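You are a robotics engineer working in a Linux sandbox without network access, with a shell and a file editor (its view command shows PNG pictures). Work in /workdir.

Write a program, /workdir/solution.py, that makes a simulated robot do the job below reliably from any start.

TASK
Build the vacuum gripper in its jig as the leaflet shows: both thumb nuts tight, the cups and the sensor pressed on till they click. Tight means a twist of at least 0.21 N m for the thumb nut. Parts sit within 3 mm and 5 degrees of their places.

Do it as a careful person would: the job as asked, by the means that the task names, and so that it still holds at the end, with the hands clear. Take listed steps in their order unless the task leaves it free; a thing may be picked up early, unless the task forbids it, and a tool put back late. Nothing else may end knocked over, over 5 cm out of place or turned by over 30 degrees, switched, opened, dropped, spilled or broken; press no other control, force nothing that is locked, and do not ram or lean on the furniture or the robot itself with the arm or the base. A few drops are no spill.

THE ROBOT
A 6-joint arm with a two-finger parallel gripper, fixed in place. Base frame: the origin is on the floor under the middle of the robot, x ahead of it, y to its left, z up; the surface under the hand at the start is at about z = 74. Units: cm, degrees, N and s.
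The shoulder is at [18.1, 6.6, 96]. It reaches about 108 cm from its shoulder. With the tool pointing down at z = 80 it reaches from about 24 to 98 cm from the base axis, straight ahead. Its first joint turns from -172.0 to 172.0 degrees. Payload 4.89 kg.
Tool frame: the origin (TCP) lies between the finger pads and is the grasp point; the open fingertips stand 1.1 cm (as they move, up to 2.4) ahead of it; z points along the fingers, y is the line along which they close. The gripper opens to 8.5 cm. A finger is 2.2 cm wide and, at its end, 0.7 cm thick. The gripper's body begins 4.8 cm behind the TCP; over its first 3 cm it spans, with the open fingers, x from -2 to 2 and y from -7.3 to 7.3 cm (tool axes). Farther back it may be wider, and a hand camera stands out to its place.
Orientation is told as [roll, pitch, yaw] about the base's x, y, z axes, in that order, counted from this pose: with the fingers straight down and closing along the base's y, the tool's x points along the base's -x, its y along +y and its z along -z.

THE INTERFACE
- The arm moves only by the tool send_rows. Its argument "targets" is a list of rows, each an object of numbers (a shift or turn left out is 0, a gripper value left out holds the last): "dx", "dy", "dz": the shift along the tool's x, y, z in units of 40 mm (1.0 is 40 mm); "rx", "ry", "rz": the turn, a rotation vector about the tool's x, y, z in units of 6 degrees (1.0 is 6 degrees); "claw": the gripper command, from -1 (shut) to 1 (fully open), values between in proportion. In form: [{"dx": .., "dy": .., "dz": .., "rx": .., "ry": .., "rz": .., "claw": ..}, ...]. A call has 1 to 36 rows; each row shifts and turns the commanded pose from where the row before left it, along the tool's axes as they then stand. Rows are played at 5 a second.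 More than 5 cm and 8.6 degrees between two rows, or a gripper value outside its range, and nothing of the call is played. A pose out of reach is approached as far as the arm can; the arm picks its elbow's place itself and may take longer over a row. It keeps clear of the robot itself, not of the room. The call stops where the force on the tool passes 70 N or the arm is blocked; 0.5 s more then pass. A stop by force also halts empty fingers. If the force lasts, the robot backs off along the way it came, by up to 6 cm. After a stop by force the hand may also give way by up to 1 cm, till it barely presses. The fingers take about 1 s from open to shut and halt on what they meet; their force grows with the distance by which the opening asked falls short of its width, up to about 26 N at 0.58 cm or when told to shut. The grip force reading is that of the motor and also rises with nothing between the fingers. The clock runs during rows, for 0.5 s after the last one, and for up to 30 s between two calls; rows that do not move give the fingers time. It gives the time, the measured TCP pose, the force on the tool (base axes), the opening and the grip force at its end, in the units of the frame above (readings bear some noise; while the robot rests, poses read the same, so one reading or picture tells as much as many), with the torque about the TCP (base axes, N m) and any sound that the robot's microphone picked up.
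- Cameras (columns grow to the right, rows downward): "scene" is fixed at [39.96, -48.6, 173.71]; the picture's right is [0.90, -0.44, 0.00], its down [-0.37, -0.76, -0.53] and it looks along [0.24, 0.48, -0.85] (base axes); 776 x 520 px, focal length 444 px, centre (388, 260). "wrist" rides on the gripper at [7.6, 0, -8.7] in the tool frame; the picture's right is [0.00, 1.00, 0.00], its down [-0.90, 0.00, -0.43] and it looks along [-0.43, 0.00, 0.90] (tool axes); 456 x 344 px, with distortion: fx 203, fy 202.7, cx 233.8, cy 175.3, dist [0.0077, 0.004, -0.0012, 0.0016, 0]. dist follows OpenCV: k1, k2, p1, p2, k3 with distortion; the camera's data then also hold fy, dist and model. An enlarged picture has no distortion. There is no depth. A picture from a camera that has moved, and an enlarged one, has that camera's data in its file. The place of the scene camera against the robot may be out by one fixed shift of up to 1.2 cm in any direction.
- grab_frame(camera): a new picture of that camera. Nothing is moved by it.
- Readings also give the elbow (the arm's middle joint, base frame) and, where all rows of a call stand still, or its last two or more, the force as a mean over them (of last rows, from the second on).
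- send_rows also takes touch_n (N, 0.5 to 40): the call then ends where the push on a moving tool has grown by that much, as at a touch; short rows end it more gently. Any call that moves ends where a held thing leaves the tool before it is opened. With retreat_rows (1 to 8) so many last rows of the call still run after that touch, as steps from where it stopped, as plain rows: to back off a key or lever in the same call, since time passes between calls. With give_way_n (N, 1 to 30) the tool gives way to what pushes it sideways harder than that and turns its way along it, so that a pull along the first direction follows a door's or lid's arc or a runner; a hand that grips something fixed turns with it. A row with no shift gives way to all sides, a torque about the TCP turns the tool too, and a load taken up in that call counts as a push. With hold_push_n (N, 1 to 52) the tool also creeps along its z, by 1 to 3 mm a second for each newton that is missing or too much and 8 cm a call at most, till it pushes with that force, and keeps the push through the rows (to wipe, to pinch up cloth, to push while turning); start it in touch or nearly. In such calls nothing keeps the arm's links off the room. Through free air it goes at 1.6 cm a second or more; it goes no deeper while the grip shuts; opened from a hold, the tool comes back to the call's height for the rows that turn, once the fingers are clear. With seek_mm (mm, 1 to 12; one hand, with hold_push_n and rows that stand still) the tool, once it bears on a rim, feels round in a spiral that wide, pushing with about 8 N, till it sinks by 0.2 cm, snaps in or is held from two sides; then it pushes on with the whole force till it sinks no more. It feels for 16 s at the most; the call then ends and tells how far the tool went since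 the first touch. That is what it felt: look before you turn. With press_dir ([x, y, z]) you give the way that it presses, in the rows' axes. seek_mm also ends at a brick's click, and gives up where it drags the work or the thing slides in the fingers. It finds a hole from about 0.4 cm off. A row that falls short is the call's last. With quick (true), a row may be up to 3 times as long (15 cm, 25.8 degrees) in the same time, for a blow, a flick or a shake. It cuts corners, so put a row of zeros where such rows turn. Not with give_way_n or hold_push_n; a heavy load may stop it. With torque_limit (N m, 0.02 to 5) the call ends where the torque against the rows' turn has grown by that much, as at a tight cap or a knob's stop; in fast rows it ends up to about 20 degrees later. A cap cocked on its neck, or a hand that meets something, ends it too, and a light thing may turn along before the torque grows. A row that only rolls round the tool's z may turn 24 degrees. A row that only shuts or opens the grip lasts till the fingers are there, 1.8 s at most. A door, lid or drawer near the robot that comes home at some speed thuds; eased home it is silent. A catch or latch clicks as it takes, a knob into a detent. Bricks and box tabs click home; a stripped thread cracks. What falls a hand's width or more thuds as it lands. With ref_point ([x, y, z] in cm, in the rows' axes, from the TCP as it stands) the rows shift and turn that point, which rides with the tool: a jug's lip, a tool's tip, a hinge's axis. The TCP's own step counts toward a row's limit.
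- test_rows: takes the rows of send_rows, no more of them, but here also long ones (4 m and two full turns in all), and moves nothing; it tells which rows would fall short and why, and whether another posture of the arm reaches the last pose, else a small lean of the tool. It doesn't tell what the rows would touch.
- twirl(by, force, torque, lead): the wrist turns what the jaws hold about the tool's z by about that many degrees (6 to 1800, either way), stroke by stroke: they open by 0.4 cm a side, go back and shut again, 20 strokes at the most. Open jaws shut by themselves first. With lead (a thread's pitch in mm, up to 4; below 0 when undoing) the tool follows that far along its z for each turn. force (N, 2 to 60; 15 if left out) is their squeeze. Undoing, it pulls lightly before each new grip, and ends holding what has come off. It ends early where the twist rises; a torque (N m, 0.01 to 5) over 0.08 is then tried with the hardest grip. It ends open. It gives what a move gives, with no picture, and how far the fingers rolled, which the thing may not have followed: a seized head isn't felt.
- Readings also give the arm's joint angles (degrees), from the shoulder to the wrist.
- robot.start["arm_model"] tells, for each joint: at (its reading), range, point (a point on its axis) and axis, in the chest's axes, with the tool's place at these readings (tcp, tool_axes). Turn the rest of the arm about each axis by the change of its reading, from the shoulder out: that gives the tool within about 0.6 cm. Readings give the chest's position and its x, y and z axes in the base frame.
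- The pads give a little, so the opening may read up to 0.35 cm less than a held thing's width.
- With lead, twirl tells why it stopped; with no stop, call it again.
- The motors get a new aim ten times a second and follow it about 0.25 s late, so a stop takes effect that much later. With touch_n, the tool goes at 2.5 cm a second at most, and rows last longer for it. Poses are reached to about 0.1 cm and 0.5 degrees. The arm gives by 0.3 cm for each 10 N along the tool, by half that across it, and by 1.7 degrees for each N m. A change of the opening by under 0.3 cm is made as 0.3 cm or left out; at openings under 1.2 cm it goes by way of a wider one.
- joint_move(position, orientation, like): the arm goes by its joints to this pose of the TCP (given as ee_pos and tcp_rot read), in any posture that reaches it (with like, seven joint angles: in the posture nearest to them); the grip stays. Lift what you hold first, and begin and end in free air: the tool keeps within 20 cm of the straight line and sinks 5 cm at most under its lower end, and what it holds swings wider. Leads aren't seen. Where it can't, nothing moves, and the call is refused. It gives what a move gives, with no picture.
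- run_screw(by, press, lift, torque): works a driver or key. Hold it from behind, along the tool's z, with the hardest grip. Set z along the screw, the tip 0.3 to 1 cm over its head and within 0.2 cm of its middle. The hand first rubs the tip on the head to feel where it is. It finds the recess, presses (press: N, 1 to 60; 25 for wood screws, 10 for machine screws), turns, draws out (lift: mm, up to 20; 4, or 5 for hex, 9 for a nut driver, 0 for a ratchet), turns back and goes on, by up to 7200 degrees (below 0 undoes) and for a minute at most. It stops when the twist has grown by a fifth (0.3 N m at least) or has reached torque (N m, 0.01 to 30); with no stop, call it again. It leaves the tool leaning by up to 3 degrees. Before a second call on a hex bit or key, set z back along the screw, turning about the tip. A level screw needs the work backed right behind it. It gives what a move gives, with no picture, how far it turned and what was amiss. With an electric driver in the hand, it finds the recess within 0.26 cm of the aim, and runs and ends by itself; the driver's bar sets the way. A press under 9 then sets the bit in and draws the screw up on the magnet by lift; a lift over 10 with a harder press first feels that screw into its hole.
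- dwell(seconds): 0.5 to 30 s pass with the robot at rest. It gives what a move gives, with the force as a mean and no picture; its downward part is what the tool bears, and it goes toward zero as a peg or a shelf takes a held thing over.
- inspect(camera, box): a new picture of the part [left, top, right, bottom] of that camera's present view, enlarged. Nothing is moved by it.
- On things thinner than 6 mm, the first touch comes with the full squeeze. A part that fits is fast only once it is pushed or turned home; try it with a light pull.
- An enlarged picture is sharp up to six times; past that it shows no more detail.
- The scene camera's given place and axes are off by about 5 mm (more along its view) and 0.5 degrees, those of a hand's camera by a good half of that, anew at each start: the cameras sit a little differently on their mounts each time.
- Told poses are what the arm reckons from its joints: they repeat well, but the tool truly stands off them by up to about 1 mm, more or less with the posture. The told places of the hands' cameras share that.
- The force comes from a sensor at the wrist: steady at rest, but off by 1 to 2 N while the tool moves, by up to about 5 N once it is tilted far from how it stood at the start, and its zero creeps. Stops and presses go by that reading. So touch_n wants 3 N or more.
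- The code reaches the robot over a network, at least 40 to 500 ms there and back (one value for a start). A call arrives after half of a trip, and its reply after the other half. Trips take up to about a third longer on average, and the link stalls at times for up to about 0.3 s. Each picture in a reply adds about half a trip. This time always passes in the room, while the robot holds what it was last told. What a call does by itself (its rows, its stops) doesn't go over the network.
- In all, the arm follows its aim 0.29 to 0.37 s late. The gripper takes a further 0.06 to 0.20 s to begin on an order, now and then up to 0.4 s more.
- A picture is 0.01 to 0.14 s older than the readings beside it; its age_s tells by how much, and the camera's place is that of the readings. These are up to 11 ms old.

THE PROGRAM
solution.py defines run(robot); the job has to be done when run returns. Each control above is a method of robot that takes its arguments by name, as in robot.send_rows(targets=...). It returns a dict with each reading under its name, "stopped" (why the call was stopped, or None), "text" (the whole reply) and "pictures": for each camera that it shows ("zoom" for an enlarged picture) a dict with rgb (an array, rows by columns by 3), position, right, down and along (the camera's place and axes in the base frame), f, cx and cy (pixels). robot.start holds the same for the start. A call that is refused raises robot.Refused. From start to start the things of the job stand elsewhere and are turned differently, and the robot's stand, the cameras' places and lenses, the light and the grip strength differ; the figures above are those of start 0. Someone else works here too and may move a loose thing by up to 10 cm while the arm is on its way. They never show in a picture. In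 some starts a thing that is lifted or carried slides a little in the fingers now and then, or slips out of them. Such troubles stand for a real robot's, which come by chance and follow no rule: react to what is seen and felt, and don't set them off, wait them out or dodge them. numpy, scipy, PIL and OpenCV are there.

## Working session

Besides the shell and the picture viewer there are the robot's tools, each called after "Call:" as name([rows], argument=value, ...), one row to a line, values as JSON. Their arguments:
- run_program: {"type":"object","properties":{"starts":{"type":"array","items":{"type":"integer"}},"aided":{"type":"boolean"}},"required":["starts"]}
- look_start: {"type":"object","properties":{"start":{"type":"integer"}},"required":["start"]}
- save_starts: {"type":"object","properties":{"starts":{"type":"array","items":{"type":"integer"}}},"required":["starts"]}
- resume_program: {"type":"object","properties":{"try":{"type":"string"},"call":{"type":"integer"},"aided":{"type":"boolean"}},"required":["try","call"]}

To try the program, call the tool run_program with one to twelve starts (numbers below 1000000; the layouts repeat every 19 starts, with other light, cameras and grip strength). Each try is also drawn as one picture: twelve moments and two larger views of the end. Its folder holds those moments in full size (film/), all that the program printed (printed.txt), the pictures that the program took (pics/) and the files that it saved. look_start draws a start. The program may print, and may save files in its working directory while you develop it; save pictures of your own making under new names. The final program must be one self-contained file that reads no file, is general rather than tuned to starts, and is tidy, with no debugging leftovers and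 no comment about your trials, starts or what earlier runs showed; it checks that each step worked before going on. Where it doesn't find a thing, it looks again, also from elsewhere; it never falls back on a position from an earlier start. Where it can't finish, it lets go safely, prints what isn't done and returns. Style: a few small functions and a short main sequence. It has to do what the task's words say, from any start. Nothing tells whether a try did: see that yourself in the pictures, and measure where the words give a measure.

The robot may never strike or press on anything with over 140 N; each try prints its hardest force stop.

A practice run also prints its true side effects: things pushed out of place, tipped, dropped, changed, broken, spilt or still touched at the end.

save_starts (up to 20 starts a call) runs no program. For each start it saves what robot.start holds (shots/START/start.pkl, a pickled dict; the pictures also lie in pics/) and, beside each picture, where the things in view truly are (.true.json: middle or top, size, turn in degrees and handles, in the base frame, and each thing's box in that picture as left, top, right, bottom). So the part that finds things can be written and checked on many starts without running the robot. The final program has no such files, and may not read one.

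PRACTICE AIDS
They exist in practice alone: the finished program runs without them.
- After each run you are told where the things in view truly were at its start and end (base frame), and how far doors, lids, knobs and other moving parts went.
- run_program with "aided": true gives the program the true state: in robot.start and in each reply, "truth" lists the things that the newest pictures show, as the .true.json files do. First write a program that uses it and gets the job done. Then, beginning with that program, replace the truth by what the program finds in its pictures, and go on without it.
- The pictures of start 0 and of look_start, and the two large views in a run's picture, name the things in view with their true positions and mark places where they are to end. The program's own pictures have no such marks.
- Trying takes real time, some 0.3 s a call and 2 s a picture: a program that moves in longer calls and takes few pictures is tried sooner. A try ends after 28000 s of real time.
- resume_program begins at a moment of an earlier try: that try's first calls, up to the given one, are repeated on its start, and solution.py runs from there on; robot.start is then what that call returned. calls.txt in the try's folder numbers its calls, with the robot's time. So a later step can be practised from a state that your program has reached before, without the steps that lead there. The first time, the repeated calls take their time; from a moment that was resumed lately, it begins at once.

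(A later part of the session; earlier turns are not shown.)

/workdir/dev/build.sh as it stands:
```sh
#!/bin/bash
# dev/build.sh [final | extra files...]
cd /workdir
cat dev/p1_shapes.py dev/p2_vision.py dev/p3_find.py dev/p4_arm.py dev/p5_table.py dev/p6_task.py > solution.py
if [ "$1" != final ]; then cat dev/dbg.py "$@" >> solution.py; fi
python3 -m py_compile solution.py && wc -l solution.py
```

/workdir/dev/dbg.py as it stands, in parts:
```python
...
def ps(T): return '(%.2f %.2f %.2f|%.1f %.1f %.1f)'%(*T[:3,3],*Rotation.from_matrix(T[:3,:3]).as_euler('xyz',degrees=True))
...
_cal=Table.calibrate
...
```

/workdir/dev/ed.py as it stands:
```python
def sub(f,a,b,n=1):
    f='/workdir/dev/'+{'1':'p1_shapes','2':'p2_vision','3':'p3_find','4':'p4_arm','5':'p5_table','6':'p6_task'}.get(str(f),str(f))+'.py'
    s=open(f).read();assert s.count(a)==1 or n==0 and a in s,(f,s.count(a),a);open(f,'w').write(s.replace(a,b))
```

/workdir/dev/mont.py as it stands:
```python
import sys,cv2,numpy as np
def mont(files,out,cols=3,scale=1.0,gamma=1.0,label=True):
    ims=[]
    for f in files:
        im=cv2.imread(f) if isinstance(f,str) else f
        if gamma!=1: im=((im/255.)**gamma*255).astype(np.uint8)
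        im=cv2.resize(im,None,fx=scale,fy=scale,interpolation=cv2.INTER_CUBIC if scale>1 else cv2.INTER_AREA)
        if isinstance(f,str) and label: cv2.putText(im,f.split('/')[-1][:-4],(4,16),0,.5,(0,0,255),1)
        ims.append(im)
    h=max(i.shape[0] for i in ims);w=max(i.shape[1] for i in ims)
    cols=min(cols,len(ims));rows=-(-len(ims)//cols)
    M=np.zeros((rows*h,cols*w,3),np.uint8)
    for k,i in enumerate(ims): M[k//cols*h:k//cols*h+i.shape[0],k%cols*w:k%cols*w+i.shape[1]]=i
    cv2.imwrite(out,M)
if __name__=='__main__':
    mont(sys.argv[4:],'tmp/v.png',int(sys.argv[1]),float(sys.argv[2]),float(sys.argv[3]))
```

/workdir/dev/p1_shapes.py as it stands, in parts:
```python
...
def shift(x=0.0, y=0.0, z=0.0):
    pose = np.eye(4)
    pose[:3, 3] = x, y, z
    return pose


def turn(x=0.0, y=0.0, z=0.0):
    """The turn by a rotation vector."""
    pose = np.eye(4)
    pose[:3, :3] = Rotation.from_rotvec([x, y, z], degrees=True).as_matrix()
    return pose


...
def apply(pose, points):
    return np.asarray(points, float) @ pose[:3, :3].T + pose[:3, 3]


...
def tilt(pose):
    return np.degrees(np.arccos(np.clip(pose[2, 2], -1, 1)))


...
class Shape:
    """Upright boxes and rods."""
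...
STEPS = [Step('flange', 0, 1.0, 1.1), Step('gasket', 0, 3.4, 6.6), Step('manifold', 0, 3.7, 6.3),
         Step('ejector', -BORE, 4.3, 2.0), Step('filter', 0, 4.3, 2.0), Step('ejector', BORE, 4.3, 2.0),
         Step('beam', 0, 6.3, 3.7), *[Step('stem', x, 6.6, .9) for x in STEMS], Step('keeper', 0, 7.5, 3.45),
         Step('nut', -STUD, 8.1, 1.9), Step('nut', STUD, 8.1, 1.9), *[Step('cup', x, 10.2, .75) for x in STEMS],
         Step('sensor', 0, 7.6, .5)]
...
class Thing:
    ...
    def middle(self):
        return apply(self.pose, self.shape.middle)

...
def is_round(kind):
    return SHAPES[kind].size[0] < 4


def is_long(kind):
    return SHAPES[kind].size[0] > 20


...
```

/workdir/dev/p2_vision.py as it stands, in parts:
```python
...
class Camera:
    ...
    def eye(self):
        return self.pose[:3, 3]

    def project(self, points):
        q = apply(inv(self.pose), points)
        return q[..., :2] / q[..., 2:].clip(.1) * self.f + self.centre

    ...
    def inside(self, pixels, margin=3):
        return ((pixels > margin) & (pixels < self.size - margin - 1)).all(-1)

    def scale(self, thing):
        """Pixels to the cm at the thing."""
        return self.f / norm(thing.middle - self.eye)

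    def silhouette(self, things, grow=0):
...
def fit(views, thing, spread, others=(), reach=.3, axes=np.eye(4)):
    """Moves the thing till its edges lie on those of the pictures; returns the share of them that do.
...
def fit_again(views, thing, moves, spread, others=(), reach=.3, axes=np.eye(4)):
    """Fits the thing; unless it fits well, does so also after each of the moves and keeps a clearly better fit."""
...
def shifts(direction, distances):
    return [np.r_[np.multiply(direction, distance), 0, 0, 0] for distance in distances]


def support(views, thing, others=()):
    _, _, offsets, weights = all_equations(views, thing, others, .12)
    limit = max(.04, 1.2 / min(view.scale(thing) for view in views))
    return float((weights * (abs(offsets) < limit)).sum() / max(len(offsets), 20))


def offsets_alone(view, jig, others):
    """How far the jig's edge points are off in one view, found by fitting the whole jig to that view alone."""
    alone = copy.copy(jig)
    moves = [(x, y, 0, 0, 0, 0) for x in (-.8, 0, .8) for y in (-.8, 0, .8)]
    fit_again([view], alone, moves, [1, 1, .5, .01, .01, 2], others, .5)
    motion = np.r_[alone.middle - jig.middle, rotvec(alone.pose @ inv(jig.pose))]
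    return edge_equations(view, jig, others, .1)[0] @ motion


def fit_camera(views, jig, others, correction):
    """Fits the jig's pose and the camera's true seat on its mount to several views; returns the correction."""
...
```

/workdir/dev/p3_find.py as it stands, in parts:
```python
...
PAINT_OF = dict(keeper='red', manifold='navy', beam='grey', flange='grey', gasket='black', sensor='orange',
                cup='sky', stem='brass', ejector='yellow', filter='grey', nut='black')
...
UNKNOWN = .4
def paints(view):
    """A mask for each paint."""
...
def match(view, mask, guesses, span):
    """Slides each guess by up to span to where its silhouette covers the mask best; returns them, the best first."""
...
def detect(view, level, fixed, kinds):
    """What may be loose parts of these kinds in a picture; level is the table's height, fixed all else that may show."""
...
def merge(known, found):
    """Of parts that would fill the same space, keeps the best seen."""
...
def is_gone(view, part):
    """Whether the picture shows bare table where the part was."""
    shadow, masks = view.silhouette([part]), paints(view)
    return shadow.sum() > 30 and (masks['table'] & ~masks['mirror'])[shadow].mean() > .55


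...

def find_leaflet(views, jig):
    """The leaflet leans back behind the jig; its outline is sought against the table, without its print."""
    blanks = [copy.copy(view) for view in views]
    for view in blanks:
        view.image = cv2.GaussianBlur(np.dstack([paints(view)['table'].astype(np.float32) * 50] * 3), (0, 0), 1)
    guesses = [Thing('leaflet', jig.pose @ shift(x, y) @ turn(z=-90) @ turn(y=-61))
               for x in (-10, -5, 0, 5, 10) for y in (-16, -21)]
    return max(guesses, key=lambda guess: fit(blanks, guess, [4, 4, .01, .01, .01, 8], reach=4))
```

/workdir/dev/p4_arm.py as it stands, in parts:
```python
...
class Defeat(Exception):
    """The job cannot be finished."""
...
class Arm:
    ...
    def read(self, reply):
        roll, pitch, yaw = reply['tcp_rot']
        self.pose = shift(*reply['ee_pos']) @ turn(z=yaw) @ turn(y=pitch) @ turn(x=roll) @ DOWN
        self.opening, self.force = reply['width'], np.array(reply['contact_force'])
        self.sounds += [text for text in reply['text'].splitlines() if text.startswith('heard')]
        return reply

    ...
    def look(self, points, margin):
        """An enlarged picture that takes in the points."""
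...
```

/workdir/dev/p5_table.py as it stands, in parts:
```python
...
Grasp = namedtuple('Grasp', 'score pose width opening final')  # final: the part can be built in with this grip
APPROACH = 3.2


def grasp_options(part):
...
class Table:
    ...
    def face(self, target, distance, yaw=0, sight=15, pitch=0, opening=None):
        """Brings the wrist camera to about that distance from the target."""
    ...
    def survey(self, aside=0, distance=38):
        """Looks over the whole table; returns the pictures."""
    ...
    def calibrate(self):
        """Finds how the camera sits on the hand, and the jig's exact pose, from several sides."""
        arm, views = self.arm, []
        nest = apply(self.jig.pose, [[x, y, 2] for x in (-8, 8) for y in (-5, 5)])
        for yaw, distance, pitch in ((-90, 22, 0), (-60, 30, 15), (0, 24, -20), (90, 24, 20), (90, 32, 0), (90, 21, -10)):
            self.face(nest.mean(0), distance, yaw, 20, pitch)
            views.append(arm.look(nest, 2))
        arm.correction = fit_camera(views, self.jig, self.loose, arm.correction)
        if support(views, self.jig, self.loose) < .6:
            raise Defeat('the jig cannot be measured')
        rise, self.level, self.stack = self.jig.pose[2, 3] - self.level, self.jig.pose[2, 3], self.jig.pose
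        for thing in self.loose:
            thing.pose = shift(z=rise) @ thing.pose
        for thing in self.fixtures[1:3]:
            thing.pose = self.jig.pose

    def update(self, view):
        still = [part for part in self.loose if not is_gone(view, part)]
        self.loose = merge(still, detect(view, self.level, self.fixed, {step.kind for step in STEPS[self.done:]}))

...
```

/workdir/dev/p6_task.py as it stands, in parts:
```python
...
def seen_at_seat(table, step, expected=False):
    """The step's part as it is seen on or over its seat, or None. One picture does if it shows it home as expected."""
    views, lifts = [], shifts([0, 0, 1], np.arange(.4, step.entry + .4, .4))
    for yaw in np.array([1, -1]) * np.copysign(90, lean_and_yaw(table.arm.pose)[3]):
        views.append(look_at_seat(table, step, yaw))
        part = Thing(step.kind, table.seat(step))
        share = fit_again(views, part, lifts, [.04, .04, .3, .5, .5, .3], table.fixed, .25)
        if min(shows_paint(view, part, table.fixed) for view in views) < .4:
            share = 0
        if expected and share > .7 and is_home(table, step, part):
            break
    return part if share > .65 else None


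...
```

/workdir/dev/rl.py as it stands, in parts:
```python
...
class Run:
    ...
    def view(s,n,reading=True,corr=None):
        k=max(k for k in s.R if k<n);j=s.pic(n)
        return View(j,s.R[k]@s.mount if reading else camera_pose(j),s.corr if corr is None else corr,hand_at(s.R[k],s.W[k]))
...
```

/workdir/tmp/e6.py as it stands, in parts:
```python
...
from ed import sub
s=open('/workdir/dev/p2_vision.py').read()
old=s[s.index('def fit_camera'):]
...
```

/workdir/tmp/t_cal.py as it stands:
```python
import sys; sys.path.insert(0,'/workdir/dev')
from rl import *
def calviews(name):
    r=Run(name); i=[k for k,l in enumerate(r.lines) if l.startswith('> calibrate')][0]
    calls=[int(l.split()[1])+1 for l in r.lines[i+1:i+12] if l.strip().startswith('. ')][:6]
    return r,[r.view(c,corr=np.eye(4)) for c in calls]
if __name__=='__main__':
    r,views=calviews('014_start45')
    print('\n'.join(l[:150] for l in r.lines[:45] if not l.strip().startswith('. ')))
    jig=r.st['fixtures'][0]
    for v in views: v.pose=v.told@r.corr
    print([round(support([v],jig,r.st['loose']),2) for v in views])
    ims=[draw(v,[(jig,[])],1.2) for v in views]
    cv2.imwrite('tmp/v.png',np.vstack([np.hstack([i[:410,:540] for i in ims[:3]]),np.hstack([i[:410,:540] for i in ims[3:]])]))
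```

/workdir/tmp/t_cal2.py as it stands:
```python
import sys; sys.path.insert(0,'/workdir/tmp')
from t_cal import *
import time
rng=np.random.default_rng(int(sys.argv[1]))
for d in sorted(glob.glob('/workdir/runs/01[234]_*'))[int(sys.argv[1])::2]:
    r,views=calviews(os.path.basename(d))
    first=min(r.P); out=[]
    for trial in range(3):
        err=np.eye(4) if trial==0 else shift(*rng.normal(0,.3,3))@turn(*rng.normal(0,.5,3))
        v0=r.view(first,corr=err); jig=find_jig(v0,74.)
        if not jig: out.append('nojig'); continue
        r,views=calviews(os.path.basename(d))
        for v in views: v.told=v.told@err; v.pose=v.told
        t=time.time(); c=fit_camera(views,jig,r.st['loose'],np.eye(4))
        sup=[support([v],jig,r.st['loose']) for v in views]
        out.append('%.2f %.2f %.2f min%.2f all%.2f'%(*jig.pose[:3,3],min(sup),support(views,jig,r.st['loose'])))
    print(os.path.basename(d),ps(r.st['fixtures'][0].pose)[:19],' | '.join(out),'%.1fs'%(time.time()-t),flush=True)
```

```bash
cd /workdir && cat > tmp/e7.py <<'EOF'
import sys; sys.path.insert(0,'/workdir/dev')
from ed import sub
s=open('/workdir/dev/p2_vision.py').read()
old=s[s.index('\n\ndef offsets_alone'):]
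sub(2,old,'')
new=old.replace('''    alone = copy.copy(jig)
    moves = [(x, y, 0, 0, 0, 0) for x in (-.8, 0, .8) for y in (-.8, 0, .8)]
    fit_again([view], alone, moves, [1, 1, .5, .01, .01, 2], others, .5)
''','''    nest = match(view, paints(view)['violet'], [Thing('nest', jig.pose, Shape(jig.shape.pieces[1:]))], 3)[0]
    alone = Thing('jig', nest.pose)
    fit([view], alone, [1, 1, .8, .01, .01, 2], others, .6)
''')
sub(3,'\n\ndef find_leaflet(',new+'\n\ndef find_leaflet(')
EOF
python3 tmp/e7.py; tail -5 dev/p2_vision.py; sed -i 's/range(3)/range(5)/; s/ min%.2f all%.2f/ m%.2f/; s/,support(views,jig,r.st\[.loose.\])))/))/' tmp/t_cal2.py; export OMP_NUM_THREADS=1 OPENBLAS_NUM_THREADS=1; python3 tmp/t_cal2.py 0 & python3 tmp/t_cal2.py 1; wait
```

```text
def support(views, thing, others=()):
    _, _, offsets, weights = all_equations(views, thing, others, .12)
    limit = max(.04, 1.2 / min(view.scale(thing) for view in views))
    return float((weights * (abs(offsets) < limit)).sum() / max(len(offsets), 20))
012_start26 (71.98 -2.93 73.98| 71.98 -2.93 73.98 m0.94 | 71.98 -2.93 73.98 m0.94 | 71.98 -2.93 73.98 m0.94 | 71.98 -2.93 73.98 m0.94 | 71.98 -2.93 73.98 m0.93 3.2s
012_start19 (71.94 2.03 73.94|- 71.94 2.03 73.94 m0.89 | 71.94 2.03 73.93 m0.89 | 71.95 2.03 73.94 m0.89 | 71.94 2.03 73.94 m0.89 | 71.95 2.03 73.94 m0.89 3.4s
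012_start36 (77.05 7.13 74.07|- 77.05 7.13 74.07 m0.86 | 77.05 7.13 74.07 m0.85 | 77.05 7.13 74.07 m0.86 | 77.05 7.13 74.07 m0.85 | 77.05 7.13 74.07 m0.86 3.6s
012_start30 (87.02 7.03 74.08|- 87.02 7.03 74.08 m0.90 | 87.02 7.03 74.08 m0.89 | 87.02 7.03 74.08 m0.90 | 87.02 7.03 74.08 m0.90 | 87.02 7.03 74.08 m0.89 3.4s
013_start26 (71.98 -2.92 74.01| 71.97 -2.92 74.01 m0.92 | 71.97 -2.92 74.01 m0.92 | 71.97 -2.92 74.01 m0.92 | 71.98 -2.92 74.01 m0.92 | 71.98 -2.92 74.01 m0.93 2.9s
013_start19 (71.95 2.02 73.95|- 71.95 2.02 73.95 m0.70 | 71.95 2.02 73.96 m0.70 | 71.95 2.02 73.96 m0.71 | 71.95 2.02 73.91 m0.82 | 71.95 2.02 73.95 m0.70 3.1s
013_start5 (77.01 12.00 73.93| 77.01 12.00 73.93 m0.88 | 77.01 12.00 73.93 m0.88 | 77.01 12.00 73.93 m0.88 | 77.01 12.00 73.93 m0.89 | 77.01 12.00 73.93 m0.86 3.3s
013_start30 (87.03 7.03 74.02|- 87.03 7.03 74.02 m0.92 | 87.03 7.03 74.01 m0.92 | 87.03 7.03 74.02 m0.92 | 87.03 7.03 74.02 m0.92 | 87.03 7.03 74.02 m0.92 3.2s
014_start39 (72.01 2.07 73.99|- 72.01 2.07 73.99 m0.89 | 72.01 2.07 74.00 m0.89 | 72.01 2.07 73.98 m0.89 | 72.01 2.07 73.99 m0.89 | 72.01 2.07 73.99 m0.89 3.1s
014_start38 (71.99 2.05 74.03|- 71.99 2.05 74.03 m0.89 | 71.99 2.05 74.03 m0.89 | 71.99 2.05 74.03 m0.88 | 71.99 2.05 74.03 m0.89 | 71.99 2.05 74.03 m0.88 3.1s
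014_start55 (77.00 6.96 74.03|- 77.00 6.96 74.03 m0.90 | 77.00 6.96 74.03 m0.90 | 77.00 6.96 74.03 m0.90 | 77.00 6.96 74.03 m0.89 | 77.00 6.96 74.03 m0.90 3.6s
014_start45 (71.75 -2.98 74.06| 71.93 -2.90 73.93 m0.82 | 71.93 -2.90 73.93 m0.82 | 71.93 -2.90 73.93 m0.83 | 71.93 -2.91 73.93 m0.83 | 71.93 -2.90 73.93 m0.82 3.7s
```

```bash
cd /workdir && cat > tmp/e8.py <<'EOF'
import sys; sys.path.insert(0,'/workdir/dev')
from ed import sub
s=open('/workdir/dev/p5_table.py').read()
old=s[s.index('        arm, views = self.arm, []\n        nest'):s.index('        rise, self.level')]
sub(5,old,'''        arm, nest = self.arm, apply(self.jig.pose, [[x, y, 2] for x in (-8, 8) for y in (-5, 5)])
        for back in (0, 4, 8):
            views = []
            for yaw, distance, pitch in CALIBRATION_VIEWS:
                self.face(nest.mean(0), distance + back, yaw, 20, pitch)
                views.append(arm.look(nest, 2))
            arm.correction = fit_camera(views, self.jig, self.loose, arm.correction)
            if support(views, self.jig, self.loose) > .78 - back / 50:
                break
        else:
            raise Defeat('the jig cannot be measured')
''')
sub(5,'APPROACH = 3.2\n','''APPROACH = 3.2
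CALIBRATION_VIEWS = (-90, 22, 0), (-60, 30, 15), (0, 24, -20), (90, 24, 20), (90, 32, 0), (90, 21, -10)
''')
sub(6,'return part if share > .65 else None','return part if share > (.45 if expected and not is_round(step.kind) else .65) else None')
EOF
python3 tmp/e8.py; dev/build.sh; for r in 014_start55 014_start39; do grep -n -B8 -A3 '!!' runs/$r/log.txt | grep -v -E '^[0-9]+- *\. |plan_grasp' | cut -c1-175; done
```

```text
1537 solution.py
129-  update d022 + manifold(76.66 30.71 74.03|-0.0 0.0 80.8) m1.91 beam(87.31 33.81 74.03|-0.0 -0.0 94.2) m1.29 - 
130- < examine manifold(76.66 30.71 74.03|-0.0 0.0 80.8) m1.91 
132- > take  manifold(76.66 30.71 74.03|-0.0 0.0 80.8) m1.91  t120 r106
135-  fit measure manifold 0.50 d [-0.    0.   -0.01] [-0. -0.  0.] (76.66 30.71 74.02|-0.0 0.0 80.8) d023
136: !! take Setback('the manifold is not where it was')
137- > recover  t122 r108
--
780-  fit measure cup 0.88 d [-0.03 -0.03 -0.  ] [ 0. -0.  0.] (52.39 6.69 74.03|0.0 -0.0 -0.0) d131
785-  fit sight_load cup 0.92 d [ 0.03 -0.    0.01] [0. 0. 0.] (52.36 6.71 74.02|0.1 0.0 0.0) d132
787: !! take Setback('the cup slipped')
788- > recover  t932 r1209
790: !! recover Setback('the cup slipped')
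791- > recover  t933 r1210
53- < examine flange(49.14 -2.12 73.99|0.0 -0.0 135.1) m1.48 
55- > take  flange(49.14 -2.12 73.99|0.0 -0.0 135.1) m1.48  t56 r57
58-  fit measure flange 0.48 d [-0.    0.01  0.  ] [-0.   0.  -0.2] (49.14 -2.11 73.99|0.0 -0.0 134.9) d010
59-  fit measure flange 0.42 d [ 0.07  0.01 -0.09] [-0.3 -2.1  0.7] (49.36 -2.12 73.91|-1.3 1.7 135.6) d011
60-  fit measure flange 0.42 d [ 0. -0.  0.] [-0.  0. -0.] (49.37 -2.12 73.91|-1.3 1.7 135.6) d012
61: !! take Setback('the flange is not where it was')
62- > recover  t58 r59
--
529- < examine stem(61.37 8.48 73.96|0.0 -0.0 0.0) m1.57 
531- > take  stem(61.37 8.48 73.96|0.0 -0.0 0.0) m1.57  t394 r464
534-  fit measure stem 0.42 d [-0.01  0.03  0.  ] [ 0. -0.  0.] (61.36 8.51 73.96|0.0 -0.0 0.0) d097
535-  fit measure stem 0.43 d [-0.06  0.05  0.06] [ 0.8 -1.9 -0. ] (61.37 8.59 74.02|0.8 -1.9 -0.0) d098
536-  fit measure stem 0.46 d [-0.01  0.02 -0.  ] [-0.  -0.  -0.2] (61.36 8.61 74.02|0.8 -1.9 -0.2) d099
537: !! take Setback('the stem is not where it was')
538- > recover  t397 r467
--
585- < examine stem(58.50 7.44 73.96|0.0 0.0 0.0) m1.55 
587- > take  stem(58.50 7.44 73.96|0.0 0.0 0.0) m1.55  t435 r508
590-  fit measure stem 0.43 d [-0.01  0.02  0.  ] [ 0.  0. -0.] (58.49 7.47 73.96|0.0 0.0 0.0) d109
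591-  fit measure stem 0.43 d [-0.06  0.04 -0.  ] [-0.5 -1.5  0. ] (58.49 7.49 73.96|-0.5 -1.5 0.0) d110
592-  fit measure stem 0.44 d [ 0.  0. -0.] [-0.   0.  -0.1] (58.49 7.49 73.96|-0.5 -1.5 -0.1) d111
593: !! take Setback('the stem is not where it was')
594- > recover  t438 r512
```

```bash
cd /workdir && sed -n 50,72p runs/014_start39/log.txt | grep -v plan_grasp| cut -c1-175; sed -n 524,560p runs/014_start39/log.txt | grep -E 'update|examine|fit' | cut -c1-175;  sed -n 778,800p runs/014_start55/log.txt | cut -c1-200; R=runs/014_start39; python3 dev/mont.py 3 .62 1 $R/d009* $R/d012* runs/014_start55/d023* $R/d096* $R/d099* $R/d111*
```

```text
 > examine  flange(49.56 -1.69 73.99|0.0 -0.0 131.4) m1.74 -48.61 t50 r53
  . 32 (50.34 -2.52 93.65|0.0 -0.0 -48.7) F[ 0.7  0.4 -0.2] w8.51 t56.0 
  update d009 + ejector(41.57 -9.95 73.99|0.0 0.0 -0.0) m1.98 stem(53.90 -12.47 73.96|-0.0 -0.0 -0.0) m1.85 flange(49.14 -2.12 73.99|0.0 -0.0 135.1) m1.48 - ejector(54.03 -12.
 < examine flange(49.14 -2.12 73.99|0.0 -0.0 135.1) m1.48 
 > take  flange(49.14 -2.12 73.99|0.0 -0.0 135.1) m1.48  t56 r57
  . 34 (49.18 -2.12 80.57|-0.2 -0.1 -44.9) F[1.  0.3 0.3] w6.10 t58.2 
  fit measure flange 0.48 d [-0.    0.01  0.  ] [-0.   0.  -0.2] (49.14 -2.11 73.99|0.0 -0.0 134.9) d010
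  fit measure flange 0.42 d [ 0.07  0.01 -0.09] [-0.3 -2.1  0.7] (49.36 -2.12 73.91|-1.3 1.7 135.6) d011
  fit measure flange 0.42 d [ 0. -0.  0.] [-0.  0. -0.] (49.37 -2.12 73.91|-1.3 1.7 135.6) d012
 !! take Setback('the flange is not where it was')
 > recover  t58 r59
  . 36 (49.09 -2.10 85.59|-0.1 -0.1 -44.8) F[0.2 0.2 0.1] w6.10 t61.1 
  . 37 (49.12 -2.11 89.96|-0.1 -0.2 -44.8) F[-0.1  0.3 -0.4] w6.10 t62.4 
  . 38 (51.59 -2.09 94.96|0.0 -0.1 -0.3) F[ 0.8  0.5 -0.4] w8.51 t64.3 
  update d013 + flange(49.38 -1.88 73.99|-0.0 0.0 130.2) m1.91 cup(61.40 -12.25 73.99|-0.0 -0.0 -0.0) m1.87 stem(56.02 -16.54 73.96|-0.0 0.0 0.0) m1.85 manifold(64.52 24.14 73
 > finish_in_place  flange@0 t64 r64
  > seen_at_seat  flange@0 t64 r64
   . 40 (72.00 5.98 90.46|-0.1 0.2 -89.9) F[-0.1  0.4  0.3] w8.51 t68.8 
   fit sight_stack stack 0.21 d [ 0.01  0.   -0.  ] [ 0.  -0.  -0.1] (72.02 2.07 73.99|-0.0 0.0 89.4) d014
   fit seen_at_seat flange 0.21 d [ 0.01 -0.01 -0.02] [-0.  -0.2 -0. ] (72.04 2.07 74.96|-0.2 0.0 89.4) d015
   < shows_paint 0.03
 > examine  stem(61.00 9.28 74.86|180.0 85.0 110.3) m1.54 -69.67 t389 r459
  update d096 + stem(61.37 8.48 73.96|0.0 -0.0 0.0) m1.57 - 
 < examine stem(61.37 8.48 73.96|0.0 -0.0 0.0) m1.57 
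  fit measure stem 0.42 d [-0.01  0.03  0.  ] [ 0. -0.  0.] (61.36 8.51 73.96|0.0 -0.0 0.0) d097
  fit measure stem 0.43 d [-0.06  0.05  0.06] [ 0.8 -1.9 -0. ] (61.37 8.59 74.02|0.8 -1.9 -0.0) d098
  fit measure stem 0.46 d [-0.01  0.02 -0.  ] [-0.  -0.  -0.2] (61.36 8.61 74.02|0.8 -1.9 -0.2) d099
  update d100 + stem(60.81 9.23 74.86|-180.0 85.0 116.0) m1.36 - 
   fit sight_stack stack 0.49 d [0.   0.05 0.  ] [0.  0.  0.1] (72.00 2.03 73.99|-0.0 0.0 89.0) d101
   fit seen_at_seat stem 0.17 d [ 0.   -0.   -0.08] [ 0. -0.  0.] (72.21 14.03 80.51|-0.0 -0.0 89.0) d102
   fit sight_stack stack 0.73 d [-0.03 -0.04  0.  ] [ 0. -0.  0.] (71.97 2.00 73.99|-0.0 0.0 89.0) d103
   fit seen_at_seat stem 0.28 d [-0.    0.01 -0.02] [0.1 0.  0. ] (72.17 14.01 80.56|0.0 -0.1 89.0) d104
 > examine  stem(60.81 9.23 74.86|-180.0 85.0 116.0) m1.36 -64.03 t414 r481
  update d105 + stem(61.03 9.21 74.86|-180.0 85.0 113.1) m1.45 - 
 < examine stem(61.03 9.21 74.86|-180.0 85.0 113.1) m1.45 
  < plan_grasp G(52.41 6.72 77.35|0.0 -0.0 -0.0) o4.0 True s1.20
  . 393 (52.46 6.69 80.59|0.1 0.0 -0.0) F[ 0.  -0.8  1. ] w3.88 t925.7 
  fit measure cup 0.88 d [-0.03 -0.03 -0.  ] [ 0. -0.  0.] (52.39 6.69 74.03|0.0 -0.0 -0.0) d131
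  < plan_grasp G(52.39 6.69 77.35|0.0 -0.0 -0.0) o4.0 True s1.20
  . 395 (52.32 6.63 80.51|-0.3 0.2 0.0) F[ 0.6 -1.1  0.6] w3.88 t927.1 
  . 396 (52.39 6.72 77.37|0.1 0.1 -0.0) F[-0.9 -0.5  0.9] w3.88 t929.2 
  . 397 (52.39 6.71 77.39|0.1 0.1 -0.0) F[-1.1 -0.5  1.2] w2.56 t930.7 
  fit sight_load cup 0.92 d [ 0.03 -0.    0.01] [0. 0. 0.] (52.36 6.71 74.02|0.1 0.0 0.0) d132
  . 399 (52.39 6.73 79.35|0.1 0.0 -0.0) F[-0.5 -0.5  1.1] w1.80 t932.2 
 !! take Setback('the cup slipped')
 > recover  t932 r1209
  . 400 (52.38 6.73 79.35|0.1 0.0 -0.0) F[-0.5 -0.3  0.8] w0.00 t932.7 ['stopped in row 1: the held thing left the tool']
 !! recover Setback('the cup slipped')
 > recover  t933 r1210
  . 401 (52.41 6.72 84.38|0.1 0.0 -0.0) F[ 0.1 -0.8  0.4] w0.00 t934.6 
  . 402 (52.40 6.72 89.98|0.1 0.1 -0.0) F[ 0.1 -0.3  0. ] w0.00 t936.2 
  . 403 (54.81 6.77 95.00|0.0 -0.2 0.0) F[-0.1 -0.3  0.3] w6.40 t937.5 
  update d133 + cup(52.39 6.77 74.03|0.0 -0.0 0.0) m2.04 - 
 > finish_in_place  cup@8.2 t938 r1214
  > seen_at_seat  cup@8.2 t938 r1214
   . 405 (76.98 14.19 93.88|0.1 -0.0 89.9) F[-0.7 -1.2  0.4] w8.53 t941.0 
   fit sight_stack stack 0.66 d [-0.05  0.02 -0.  ] [-0.  -0.   0.1] (77.00 6.90 74.03|-0.0 -0.0 90.1) d134
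   fit seen_at_seat cup 0.36 d [ 0.   -0.   -0.01] [-0.  0.  0.] (76.99 15.09 84.22|0.0 0.0 90.1) d135
```

View /workdir/tmp/v.png

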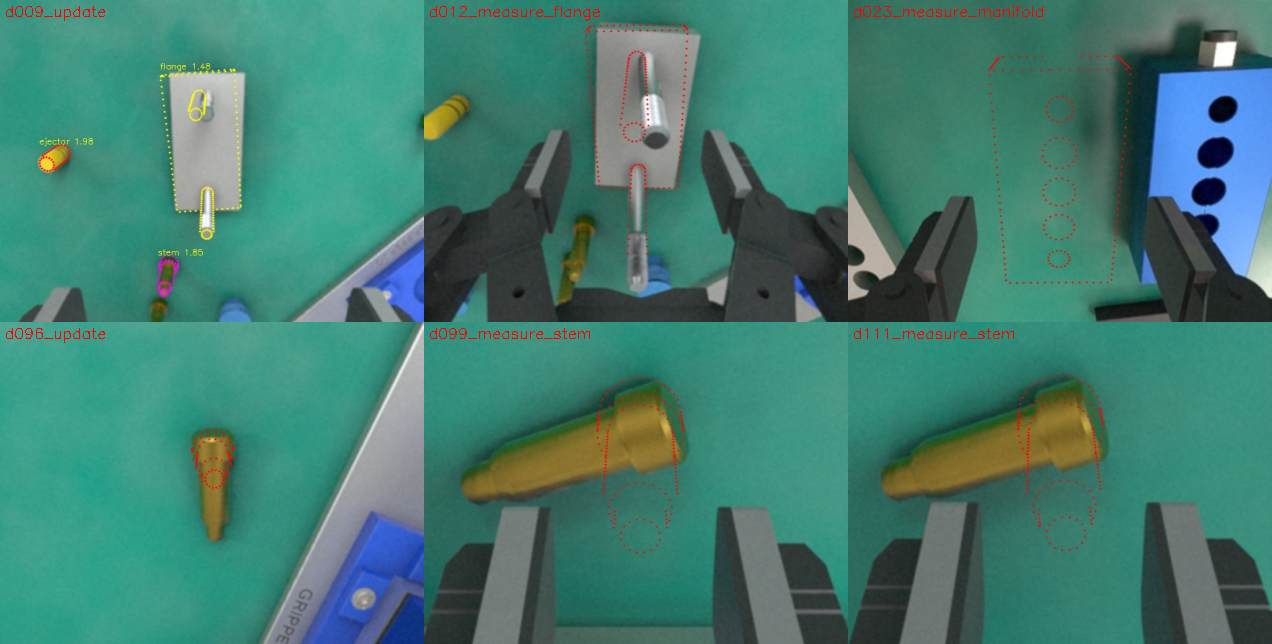

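```bash
cd /workdir && grep -n -E 'stem\((6[01])\.[0-9]+ (8|9|10)\.' runs/014_start39/log.txt | cut -c1-60 | head; grep -n -o -E 'stem\((6[01])\.[0-9]+ (8|9|10)\.[^m]*m[0-9.]*' runs/014_start39/log.txt | head -8; grep -n '> do' runs/014_start39/log.txt | head -12
```

```text
14: update d002 + cup(63.53 -27.00 74.00|-0.0 -0.0 0.0) m1.9
38:stem(60.98 10.29 73.96|0.0 -0.0 -0.0) m1.84
169:  update d031 + nut(74.24 28.48 73.99|-0.0 0.0 -0.0) m2.
389:  update d068 + cup(61.40 -12.20 73.99|-0.0 0.0 -0.0) m1
390:  update d069 + stem(61.00 9.28 74.86|180.0 85.0 110.3) 
526: > examine  stem(61.00 9.28 74.86|180.0 85.0 110.3) m1.5
528:  update d096 + stem(61.37 8.48 73.96|0.0 -0.0 0.0) m1.5
529: < examine stem(61.37 8.48 73.96|0.0 -0.0 0.0) m1.57 
531: > take  stem(61.37 8.48 73.96|0.0 -0.0 0.0) m1.57  t394
543:  update d100 + stem(60.81 9.23 74.86|-180.0 85.0 116.0)
14:stem(60.98 10.29 73.97|0.0 -0.0 -0.0) m1.84
38:stem(60.98 10.29 73.96|0.0 -0.0 -0.0) m1.84
169:stem(60.98 10.29 73.96|0.0 -0.0 -0.0) m1.84
389:stem(60.82 9.08 74.86|-180.0 85.0 118.6) m1.54
390:stem(61.00 9.28 74.86|180.0 85.0 110.3) m1.54
526:stem(61.00 9.28 74.86|180.0 85.0 110.3) m1.54
528:stem(61.37 8.48 73.96|0.0 -0.0 0.0) m1.57
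529:stem(61.37 8.48 73.96|0.0 -0.0 0.0) m1.57
48:> do  flange@0 t50 r52
116:> do  gasket@0 t102 r94
165:> do  manifold@0 t136 r122
206:> do  ejector@-1.7 t169 r173
250:> do  filter@0 t196 r209
293:> do  ejector@1.7 t224 r243
335:> do  beam@0 t253 r281
374:> do  stem@-12 t277 r322
440:> do  stem@-8.2 t336 r390
482:> do  stem@8.2 t362 r424
524:> do  stem@12 t389 r459
675:> do  keeper@0 t500 r580
```

```bash
cd /workdir && sed -n 76,170p runs/014_start39/log.txt | grep -E '^ *\. |^> do|line_up|update' | cut -c1-120; sed -n 169p runs/014_start39/log.txt;  R=runs/014_start39; python3 dev/mont.py 2 .8 1 $R/d013* $R/d031* $R/film/*0[234]*.png; ls $R/film
```

```text
  . 44 (50.17 -2.72 93.89|-0.3 0.2 -50.0) F[ 1.1 -0.2 -0.3] w8.51 t79.5 
  update d018 + flange(49.21 -2.04 73.99|-0.0 -0.0 134.2) m1.48 - 
  . 46 (49.20 -2.09 80.55|0.0 -0.2 -45.6) F[ 1.   0.5 -0.1] w6.10 t81.9 
  . 48 (49.39 -1.96 80.55|0.1 0.2 -49.0) F[0.8 0.2 0.6] w6.10 t83.1 
  . 49 (49.39 -2.00 77.30|0.0 -0.2 -49.0) F[0.1 0.  0. ] w6.10 t85.0 
  . 50 (49.37 -2.00 77.32|-0.1 -0.2 -49.0) F[ 0.6 -0.2  0.2] w4.81 t87.1 
  . 52 (49.37 -1.99 79.30|-0.1 -0.2 -49.0) F[ 0.3  0.3 -2.7] w4.81 t88.4 
 > line_up  flange@0 t88 r82
  . 53 (61.07 2.09 79.34|0.0 0.1 -90.0) F[ 0.5 -0.5 -2.1] w4.81 t90.7 
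  . 54 (72.08 1.96 81.41|-0.2 -0.2 -89.9) F[ 1.   0.3 -3.1] w4.81 t93.2 
  . 56 (72.12 1.97 79.82|-0.2 -0.3 -89.9) F[ 1.2 -0.1 -1.9] w4.81 t94.7 
  . 57 (72.08 2.04 79.78|-0.4 0.1 -90.4) F[ 0.8  0.5 -2.5] w4.81 t95.7 
  . 58 (72.06 2.01 78.33|-0.5 0.1 -90.4) F[ 0.5 -0.4 -2.8] w4.81 t97.8 ['stopped in row 6: TOUCH']
 . 59 (72.06 2.01 78.34|-0.5 0.1 -90.4) F[ 0.3 -0.2  0. ] w6.03 t99.1 
 . 60 (72.02 2.01 82.39|-0.3 0.1 -90.4) F[ 0.1  0.1 -0.8] w6.03 t100.4 
  . 61 (72.15 5.78 90.54|0.0 -0.1 -90.0) F[0.6 0.1 0. ] w6.03 t101.7 
> do  gasket@0 t102 r94
  . 63 (67.97 36.95 90.47|0.1 0.3 -89.0) F[0.9 0.4 0.3] w6.03 t105.7 
  update d024 + gasket(67.86 38.01 74.99|0.0 -0.0 90.6) m1.97 - 
  . 65 (67.87 37.98 79.90|0.0 -0.3 -89.5) F[ 0.7 -0.3  0.4] w6.03 t107.7 
  . 67 (67.81 38.06 79.82|0.0 -0.3 -89.5) F[0.5 0.  0.5] w6.03 t109.7 
  . 68 (67.84 37.96 76.54|0.1 0.4 -89.5) F[0.8 0.4 0.1] w6.03 t111.7 
  . 69 (67.85 37.96 76.57|0.1 0.4 -89.5) F[ 0.6 -0.1  0.1] w4.81 t113.5 
  . 71 (67.85 37.97 78.62|0.1 0.4 -89.5) F[1.1 0.5 0. ] w4.81 t114.8 
 > line_up  gasket@0 t115 r104
  . 72 (61.25 21.16 81.65|0.0 -0.0 -90.5) F[ 1.   0.2 -0.2] w4.81 t117.1 
  . 73 (61.05 2.23 79.62|0.0 -0.1 -90.5) F[ 0.7 -0.2  0.2] w4.81 t119.4 
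  . 74 (72.11 2.11 87.54|0.0 0.2 -90.4) F[ 0.4 -0.2  0.1] w4.81 t121.8 
  . 76 (71.96 2.12 86.06|0.0 0.2 -90.5) F[ 0.8 -0.3  0.2] w4.81 t123.2 
  . 77 (72.12 2.06 85.95|-0.3 0.6 -90.5) F[ 0.7 -0.1  0.2] w4.81 t124.1 
  . 78 (71.96 2.11 86.06|0.0 0.2 -90.0) F[0.5 0.1 0. ] w4.81 t125.0 
  . 79 (71.96 2.11 86.05|0.0 0.2 -90.5) F[ 0.7 -0.3  0.1] w4.81 t125.8 
  . 80 (72.09 2.13 83.41|0.0 0.2 -90.4) F[0.8 0.2 0.5] w4.81 t128.6 ['stopped in row 11: TOUCH']
  . 81 (72.08 2.12 82.36|0.0 0.2 -90.5) F[0.2 0.2 0.3] w4.81 t129.9 
  . 82 (72.06 2.13 79.70|0.0 0.2 -90.5) F[ 0.7 -0.5  0.8] w4.81 t132.4 
 . 83 (72.06 2.13 79.70|0.0 0.2 -90.5) F[ 0.6 -0.2  0.8] w6.07 t133.6 
 . 84 (72.05 2.13 83.69|0.1 0.2 -90.5) F[1.2 0.1 0.1] w6.07 t134.9 
  . 85 (72.09 2.01 85.31|0.0 0.2 -90.0) F[ 0.9 -0.4  0.1] w6.07 t135.8 
> do  manifold@0 t136 r122
  . 87 (65.40 24.17 91.37|-0.1 -0.1 -4.1) F[ 0.5 -0.7  0.4] w6.07 t140.4 
  update d031 + nut(74.24 28.48 73.99|-0.0 0.0 -0.0) m2.03 manifold(64.31 24.19 73.99|0.0 0.0 -4.1) m1.89 - stem(60.98 1
  update d031 + nut(74.24 28.48 73.99|-0.0 0.0 -0.0) m2.03 manifold(64.31 24.19 73.99|0.0 0.0 -4.1) m1.89 - stem(60.98 10.29 73.96|0.0 -0.0 -0.0) m1.84
00_0s.png
01_48s.png
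02_74s.png
03_108s.png
04_152s.png
05_215s.png
06_270s.png
07_372s.png
08_518s.png
09_806s.png
10_916s.png
11_1056s.png
```

```bash
cd /workdir && R=runs/014_start39; python3 - <<'EOF'
import cv2,numpy as np,glob
R='/workdir/runs/014_start39/'
fs=sorted(glob.glob(R+'film/*.png'))[1:7]
ims=[cv2.imread(f) for f in fs]; print(ims[0].shape)
h,w=ims[0].shape[:2]
ims=[cv2.resize(i[int(h*.2):int(h*.75),int(w*.3):int(w*.8)],(420,330),interpolation=cv2.INTER_CUBIC) for i in ims]
cv2.imwrite('/workdir/tmp/v.png',np.vstack([np.hstack(ims[:3]),np.hstack(ims[3:])]))
EOF
```

```text
(400, 640, 3)
```

View /workdir/tmp/v.png

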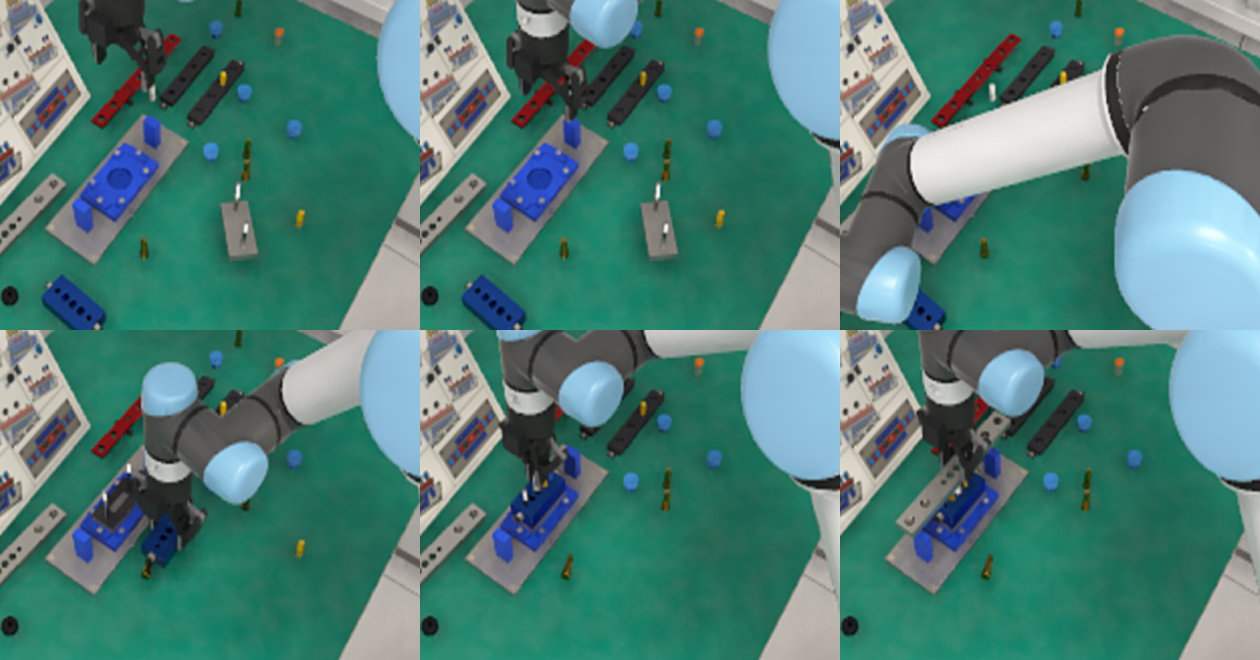

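```bash
cd /workdir && cat > tmp/t_gone.py <<'EOF'
import sys; sys.path.insert(0,'/workdir/dev')
from rl import *
def parse(t):
    out=[]
    for m in re.finditer(r'(\w+)\((\S+) (\S+) (\S+)\|(\S+) (\S+) (\S+)\) m([\d.]+)',t):
        v=list(map(float,m.groups()[1:])); p=Thing(m[1],shift(*v[:3])@turn(z=v[5])@turn(y=v[4])@turn(x=v[3])); p.merit=v[6]; out.append(p)
    return out
if __name__=='__main__':
  for d in sorted(glob.glob('/workdir/runs/014_*')+glob.glob('/workdir/runs/012_*')):
    r=Run(os.path.basename(d)); cal=False; pics=sorted(r.P); n=0
    for l in r.lines:
        if l.startswith('> calibrate'): cal=True
        m=re.match(r'\s*update d(\d+) \+(.*) - (.*)',l)
        if not m: continue
        n+=1
        ps_=parse(m[3])
        if not ps_: continue
        call=r.D[int(m[1])]
        if n<=8: call=pics[n]
        elif 'survey' in ''.join(r.lines[max(0,r.lines.index(l)-20):r.lines.index(l)]) and r.lines[r.lines.index(l)-1].strip()[0] in 'u.' and 'examine' not in r.lines[r.lines.index(l)-2]: continue
        if call not in r.P: continue
        v=r.view(call,corr=None if cal else np.eye(4))
        for p in ps_:
            if p.merit<1.6: continue
            sh,masks=v.silhouette([p]),paints(v); ar=v.silhouette([p],int(.5*v.scale(p))+1)
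            if sh.sum(): print(os.path.basename(d),m[1],p.kind,p.middle.round(1),p.merit,'area %d in %.2f bare %.2f paint %.2f'%(sh.sum(),v.inside(v.project(p.wires)).mean(),(masks['table']&~masks['mirror'])[sh].mean(),masks[PAINT_OF[p.kind]][ar].sum()/sh.sum()))
EOF
python3 tmp/t_gone.py
```

```text
012_start26 006 flange [67.  19.  78.4] 1.84 area 47 in 0.00 bare 0.79 paint 0.23
012_start26 006 flange [67.  18.9 78.4] 1.67 area 36 in 0.00 bare 0.86 paint 0.25
012_start26 037 filter [ 65.1 -39.3  75.5] 1.88 area 100 in 0.01 bare 0.60 paint 0.58
012_start30 002 ejector [ 73.6 -26.8  75.6] 1.86 area 265 in 1.00 bare 0.27 paint 1.03
012_start30 002 sensor [ 78.7 -17.7  75.5] 1.6 area 313 in 1.00 bare 0.35 paint 0.54
012_start30 043 stem [72.4 -3.8 76.2] 1.93 area 52 in 0.00 bare 1.00 paint 0.00
012_start30 086 nut [65.9  4.4 74.8] 1.95 area 989 in 1.00 bare 0.34 paint 0.68
012_start30 086 cup [ 58.4 -16.6  75.3] 1.9 area 1328 in 1.00 bare 0.31 paint 0.89
014_start38 007 filter [ 79.1 -30.   75.6] 1.76 area 323 in 1.00 bare 0.52 paint 0.83
014_start39 009 ejector [ 54.  -12.3  75.5] 1.73 area 505 in 1.00 bare 0.11 paint 0.67
014_start39 031 stem [61.  10.3 76.1] 1.84 area 177 in 0.04 bare 0.87 paint 0.09
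014_start45 006 flange [66.4 18.7 78.4] 1.85 area 106 in 0.01 bare 0.74 paint 0.21
014_start45 006 flange [66.4 18.7 78.4] 1.71 area 107 in 0.01 bare 0.74 paint 0.21
014_start45 053 stem [87.1  5.  76.1] 1.87 area 132 in 0.03 bare 1.00 paint 0.00
014_start45 094 stem [87.3  5.2 76.1] 1.68 area 177 in 0.06 bare 0.59 paint 0.37
014_start55 008 ejector [ 83.6 -21.7  75.6] 1.85 area 246 in 1.00 bare 0.43 paint 0.95
014_start55 015 beam [86.9 33.7 74.6] 1.7 area 2063 in 0.11 bare 0.62 paint 0.24
014_start55 057 nut [101.9  29.7  74.7] 1.97 area 617 in 1.00 bare 0.28 paint 0.67
```

```bash
cd /workdir && cat > tmp/e9.py <<'EOF'
import sys; sys.path.insert(0,'/workdir/dev')
from ed import sub
sub(3,'''    shadow, masks = view.silhouette([part]), paints(view)
    return shadow.sum() > 30 and (masks['table'] & ~masks['mirror'])[shadow].mean() > .55
''','''    if not view.inside(view.project(part.middle)):
        return False
    shadow, masks = view.silhouette([part]), paints(view)
    paint = masks[PAINT_OF[part.kind]][view.silhouette([part], int(.3 * view.scale(part)) + 1)]
    return (masks['table'] & ~masks['mirror'])[shadow].mean() > .55 and paint.sum() < .3 * shadow.sum()
''')
sub(3,'step = 4 if is_long(kind) else 9','step = 3 if is_long(kind) else 5')
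sub(3,'''                part.merit += fit([view], part, [.3, .3, .01, .01, .01, 6], fixed, .4) - doubt
''','''                part.merit += fit([view], part, [.3, .3, .01, .01, .01, 6], fixed, .4) - doubt
                part.merit -= .3 * (1 - covers(view, part, pixels).mean())
''')
sub(3,'''def identify(''','''def covers(view, part, pixels):
    """Which of the pixels the part accounts for."""
    return view.silhouette([part], int(.25 * view.scale(part)) + 1)[pixels[:, 1], pixels[:, 0]]


def identify(''')
sub(3,'''                covered = view.silhouette([part], grow)
                left = pixels[~covered[pixels[:, 1], pixels[:, 0]]]
''','''                left = pixels[~covers(view, part, pixels)]
''')
sub(3,'pixels, mask[covered] = left, UNKNOWN','pixels, mask[view.silhouette([part], grow)] = left, UNKNOWN')
sub(3,'if part.merit < 1.1 or','if part.merit < 1.05 or')
sub(5,'''        for view in views:
            self.update(view)

    def calibrate(self):
        """Finds how the camera sits on the hand, and the jig's exact pose, from several sides."""
''','''        for view in views:
            self.update(view)
        return views

    def calibrate(self, survey):
        """Finds how the camera sits on the hand and where exactly the jig is, and goes over the survey again with that."""
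''')
sub(5,'''        rise, self.level, self.stack = self.jig.pose[2, 3] - self.level, self.jig.pose[2, 3], self.jig.pose
        for thing in self.loose:
            thing.pose = shift(z=rise) @ thing.pose
        for thing in self.fixtures[1:3]:
            thing.pose = self.jig.pose
''','''        self.level, self.stack, self.loose = self.jig.pose[2, 3], self.jig.pose, []
        for thing in self.fixtures[1:3]:
            thing.pose = self.jig.pose
        for view in survey:
            view.pose = view.told @ arm.correction
            self.update(view)
''')
sub(5,'''        lengthwise = shifts(part.pose[:3, 0], np.linspace(-2.1, 2.1, 8)) if is_long(part.kind) else []
        share = fit_again(views, part, lengthwise, spread, others, .5)
''','''        moves = shifts(part.pose[:3, 0], np.linspace(-2.1, 2.1, 8)) if is_long(part.kind) else np.outer((-4, 4), np.eye(6)[5])
        share = fit_again(views, part, moves, spread, others, .5)
''')
sub(5,'fit_again(views, part, lengthwise, spread, others, .3)','fit_again(views, part, moves, spread, others, .3)')
sub(6,'''        table.survey()
        table.calibrate()
''','''        table.calibrate(table.survey())
''')
sub(6,'for attempt in range(10):','for attempt in range(14):')
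sub('dbg','def calibrate(self):\n    _cal(self)','def calibrate(self,s):\n    _cal(self,s)')
EOF
python3 tmp/e9.py; dev/build.sh; cat > tmp/t_det.py <<'EOF'
import sys; sys.path.insert(0,'/workdir/tmp')
from t_gone import *
import time
def survey_views(r):
    i=[k for k,l in enumerate(r.lines) if l.startswith('> survey')][0]
    pics=sorted(r.P)[1:9]
    return [r.view(c) for c in pics]
for d in sorted(glob.glob('/workdir/runs/01[234]_*'))[int(sys.argv[1])::2]:
    r=Run(os.path.basename(d)); loose=[]; t=time.time()
    for v in survey_views(r):
        loose=merge([p for p in loose if not is_gone(v,p)],detect(v,r.level,r.st['fixtures'],set(PAINT_OF)))
    need={k:sum(s.kind==k for s in STEPS) for k in PAINT_OF}
    bad={k:[('%.2f'%p.merit,p.middle.round(0).tolist(),round(tilt(p.pose))) for p in loose if p.kind==k] for k in need if sum(p.kind==k for p in loose)!=need[k]}
    print(os.path.basename(d),len(loose),'min %.2f'%min(p.merit for p in loose),[(p.kind,round(tilt(p.pose))) for p in loose if tilt(p.pose)>1],bad,'%.0fs'%(time.time()-t),flush=True)
r=Run('014_start39')
if sys.argv[1]=='0':
  for dn in (9,18,96,100,105):
    v=r.view(r.D[dn]); print(dn,[(p.kind,ps(p.pose),round(p.merit,2)) for p in detect(v,r.level,r.st['fixtures'],{'flange'} if dn<50 else {'stem'})])
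EOF
export OMP_NUM_THREADS=1 OPENBLAS_NUM_THREADS=1; python3 tmp/t_det.py 0 & python3 tmp/t_det.py 1; wait
```

```text
1546 solution.py
012_start26 20 min 1.40 [('keeper', 33)] {'stem': [('1.91', [60.0, -4.0, 76.0], 0), ('1.91', [88.0, 5.0, 76.0], 0), ('1.86', [85.0, 11.0, 76.0], 0), ('1.86', [81.0, -12.0, 76.0], 0), ('1.40', [70.0, -19.0, 76.0], 0)]} 9s
012_start19 19 min 1.64 [('keeper', 33)] {} 9s
012_start30 19 min 1.56 [] {} 7s
012_start36 19 min 1.61 [('sensor', 180)] {} 9s
013_start19 19 min 1.64 [('keeper', 33)] {} 9s
013_start26 19 min 1.51 [('ejector', 90), ('keeper', 33)] {} 9s
013_start30 19 min 1.65 [] {} 8s
013_start5 20 min 1.18 [] {'stem': [('1.91', [77.0, -22.0, 76.0], 0), ('1.89', [77.0, -14.0, 76.0], 0), ('1.82', [93.0, -15.0, 76.0], 0)], 'ejector': [('1.93', [70.0, -5.0, 75.0], 0), ('1.91', [99.0, -14.0, 75.0], 0), ('1.86', [53.0, -4.0, 75.0], 0)], 'filter': [('1.85', [64.0, 15.0, 75.0], 0), ('1.18', [49.0, 67.0, 75.0], 0)]} 11s
014_start38 19 min 1.58 [('keeper', 33)] {} 9s
014_start39 19 min 1.52 [] {'stem': [('1.84', [61.0, 10.0, 76.0], 0), ('1.83', [56.0, -16.0, 76.0], 0), ('1.82', [76.0, -46.0, 76.0], 0)], 'ejector': [('1.73', [54.0, -12.0, 76.0], 0), ('1.72', [42.0, -10.0, 76.0], 0), ('1.63', [68.0, -28.0, 77.0], 0)]} 9s
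014_start45 20 min 1.65 [('keeper', 33), ('ejector', 90)] {'flange': [('1.87', [67.0, 19.0, 78.0], 0), ('1.70', [67.0, 19.0, 78.0], 0)]} 8s
9 [('flange', '(49.33 -1.96 73.99|0.0 0.0 130.7)', np.float64(2.0))]
18 [('flange', '(49.38 -1.93 73.99|0.0 0.0 130.8)', np.float64(1.95))]
96 [('stem', '(61.09 9.25 74.86|180.0 85.0 111.5)', np.float64(1.5))]
100 [('stem', '(60.81 9.23 74.86|-180.0 85.0 116.0)', np.float64(1.36)), ('stem', '(77.03 10.66 74.86|-0.0 0.0 0.0)', np.float64(1.32)), ('stem', '(76.45 -10.32 74.86|0.0 0.0 0.0)', np.float64(1.38))]
105 [('stem', '(61.03 9.21 74.86|-180.0 85.0 113.1)', np.float64(1.45))]
014_start55 19 min 1.66 [] {} 8s
```

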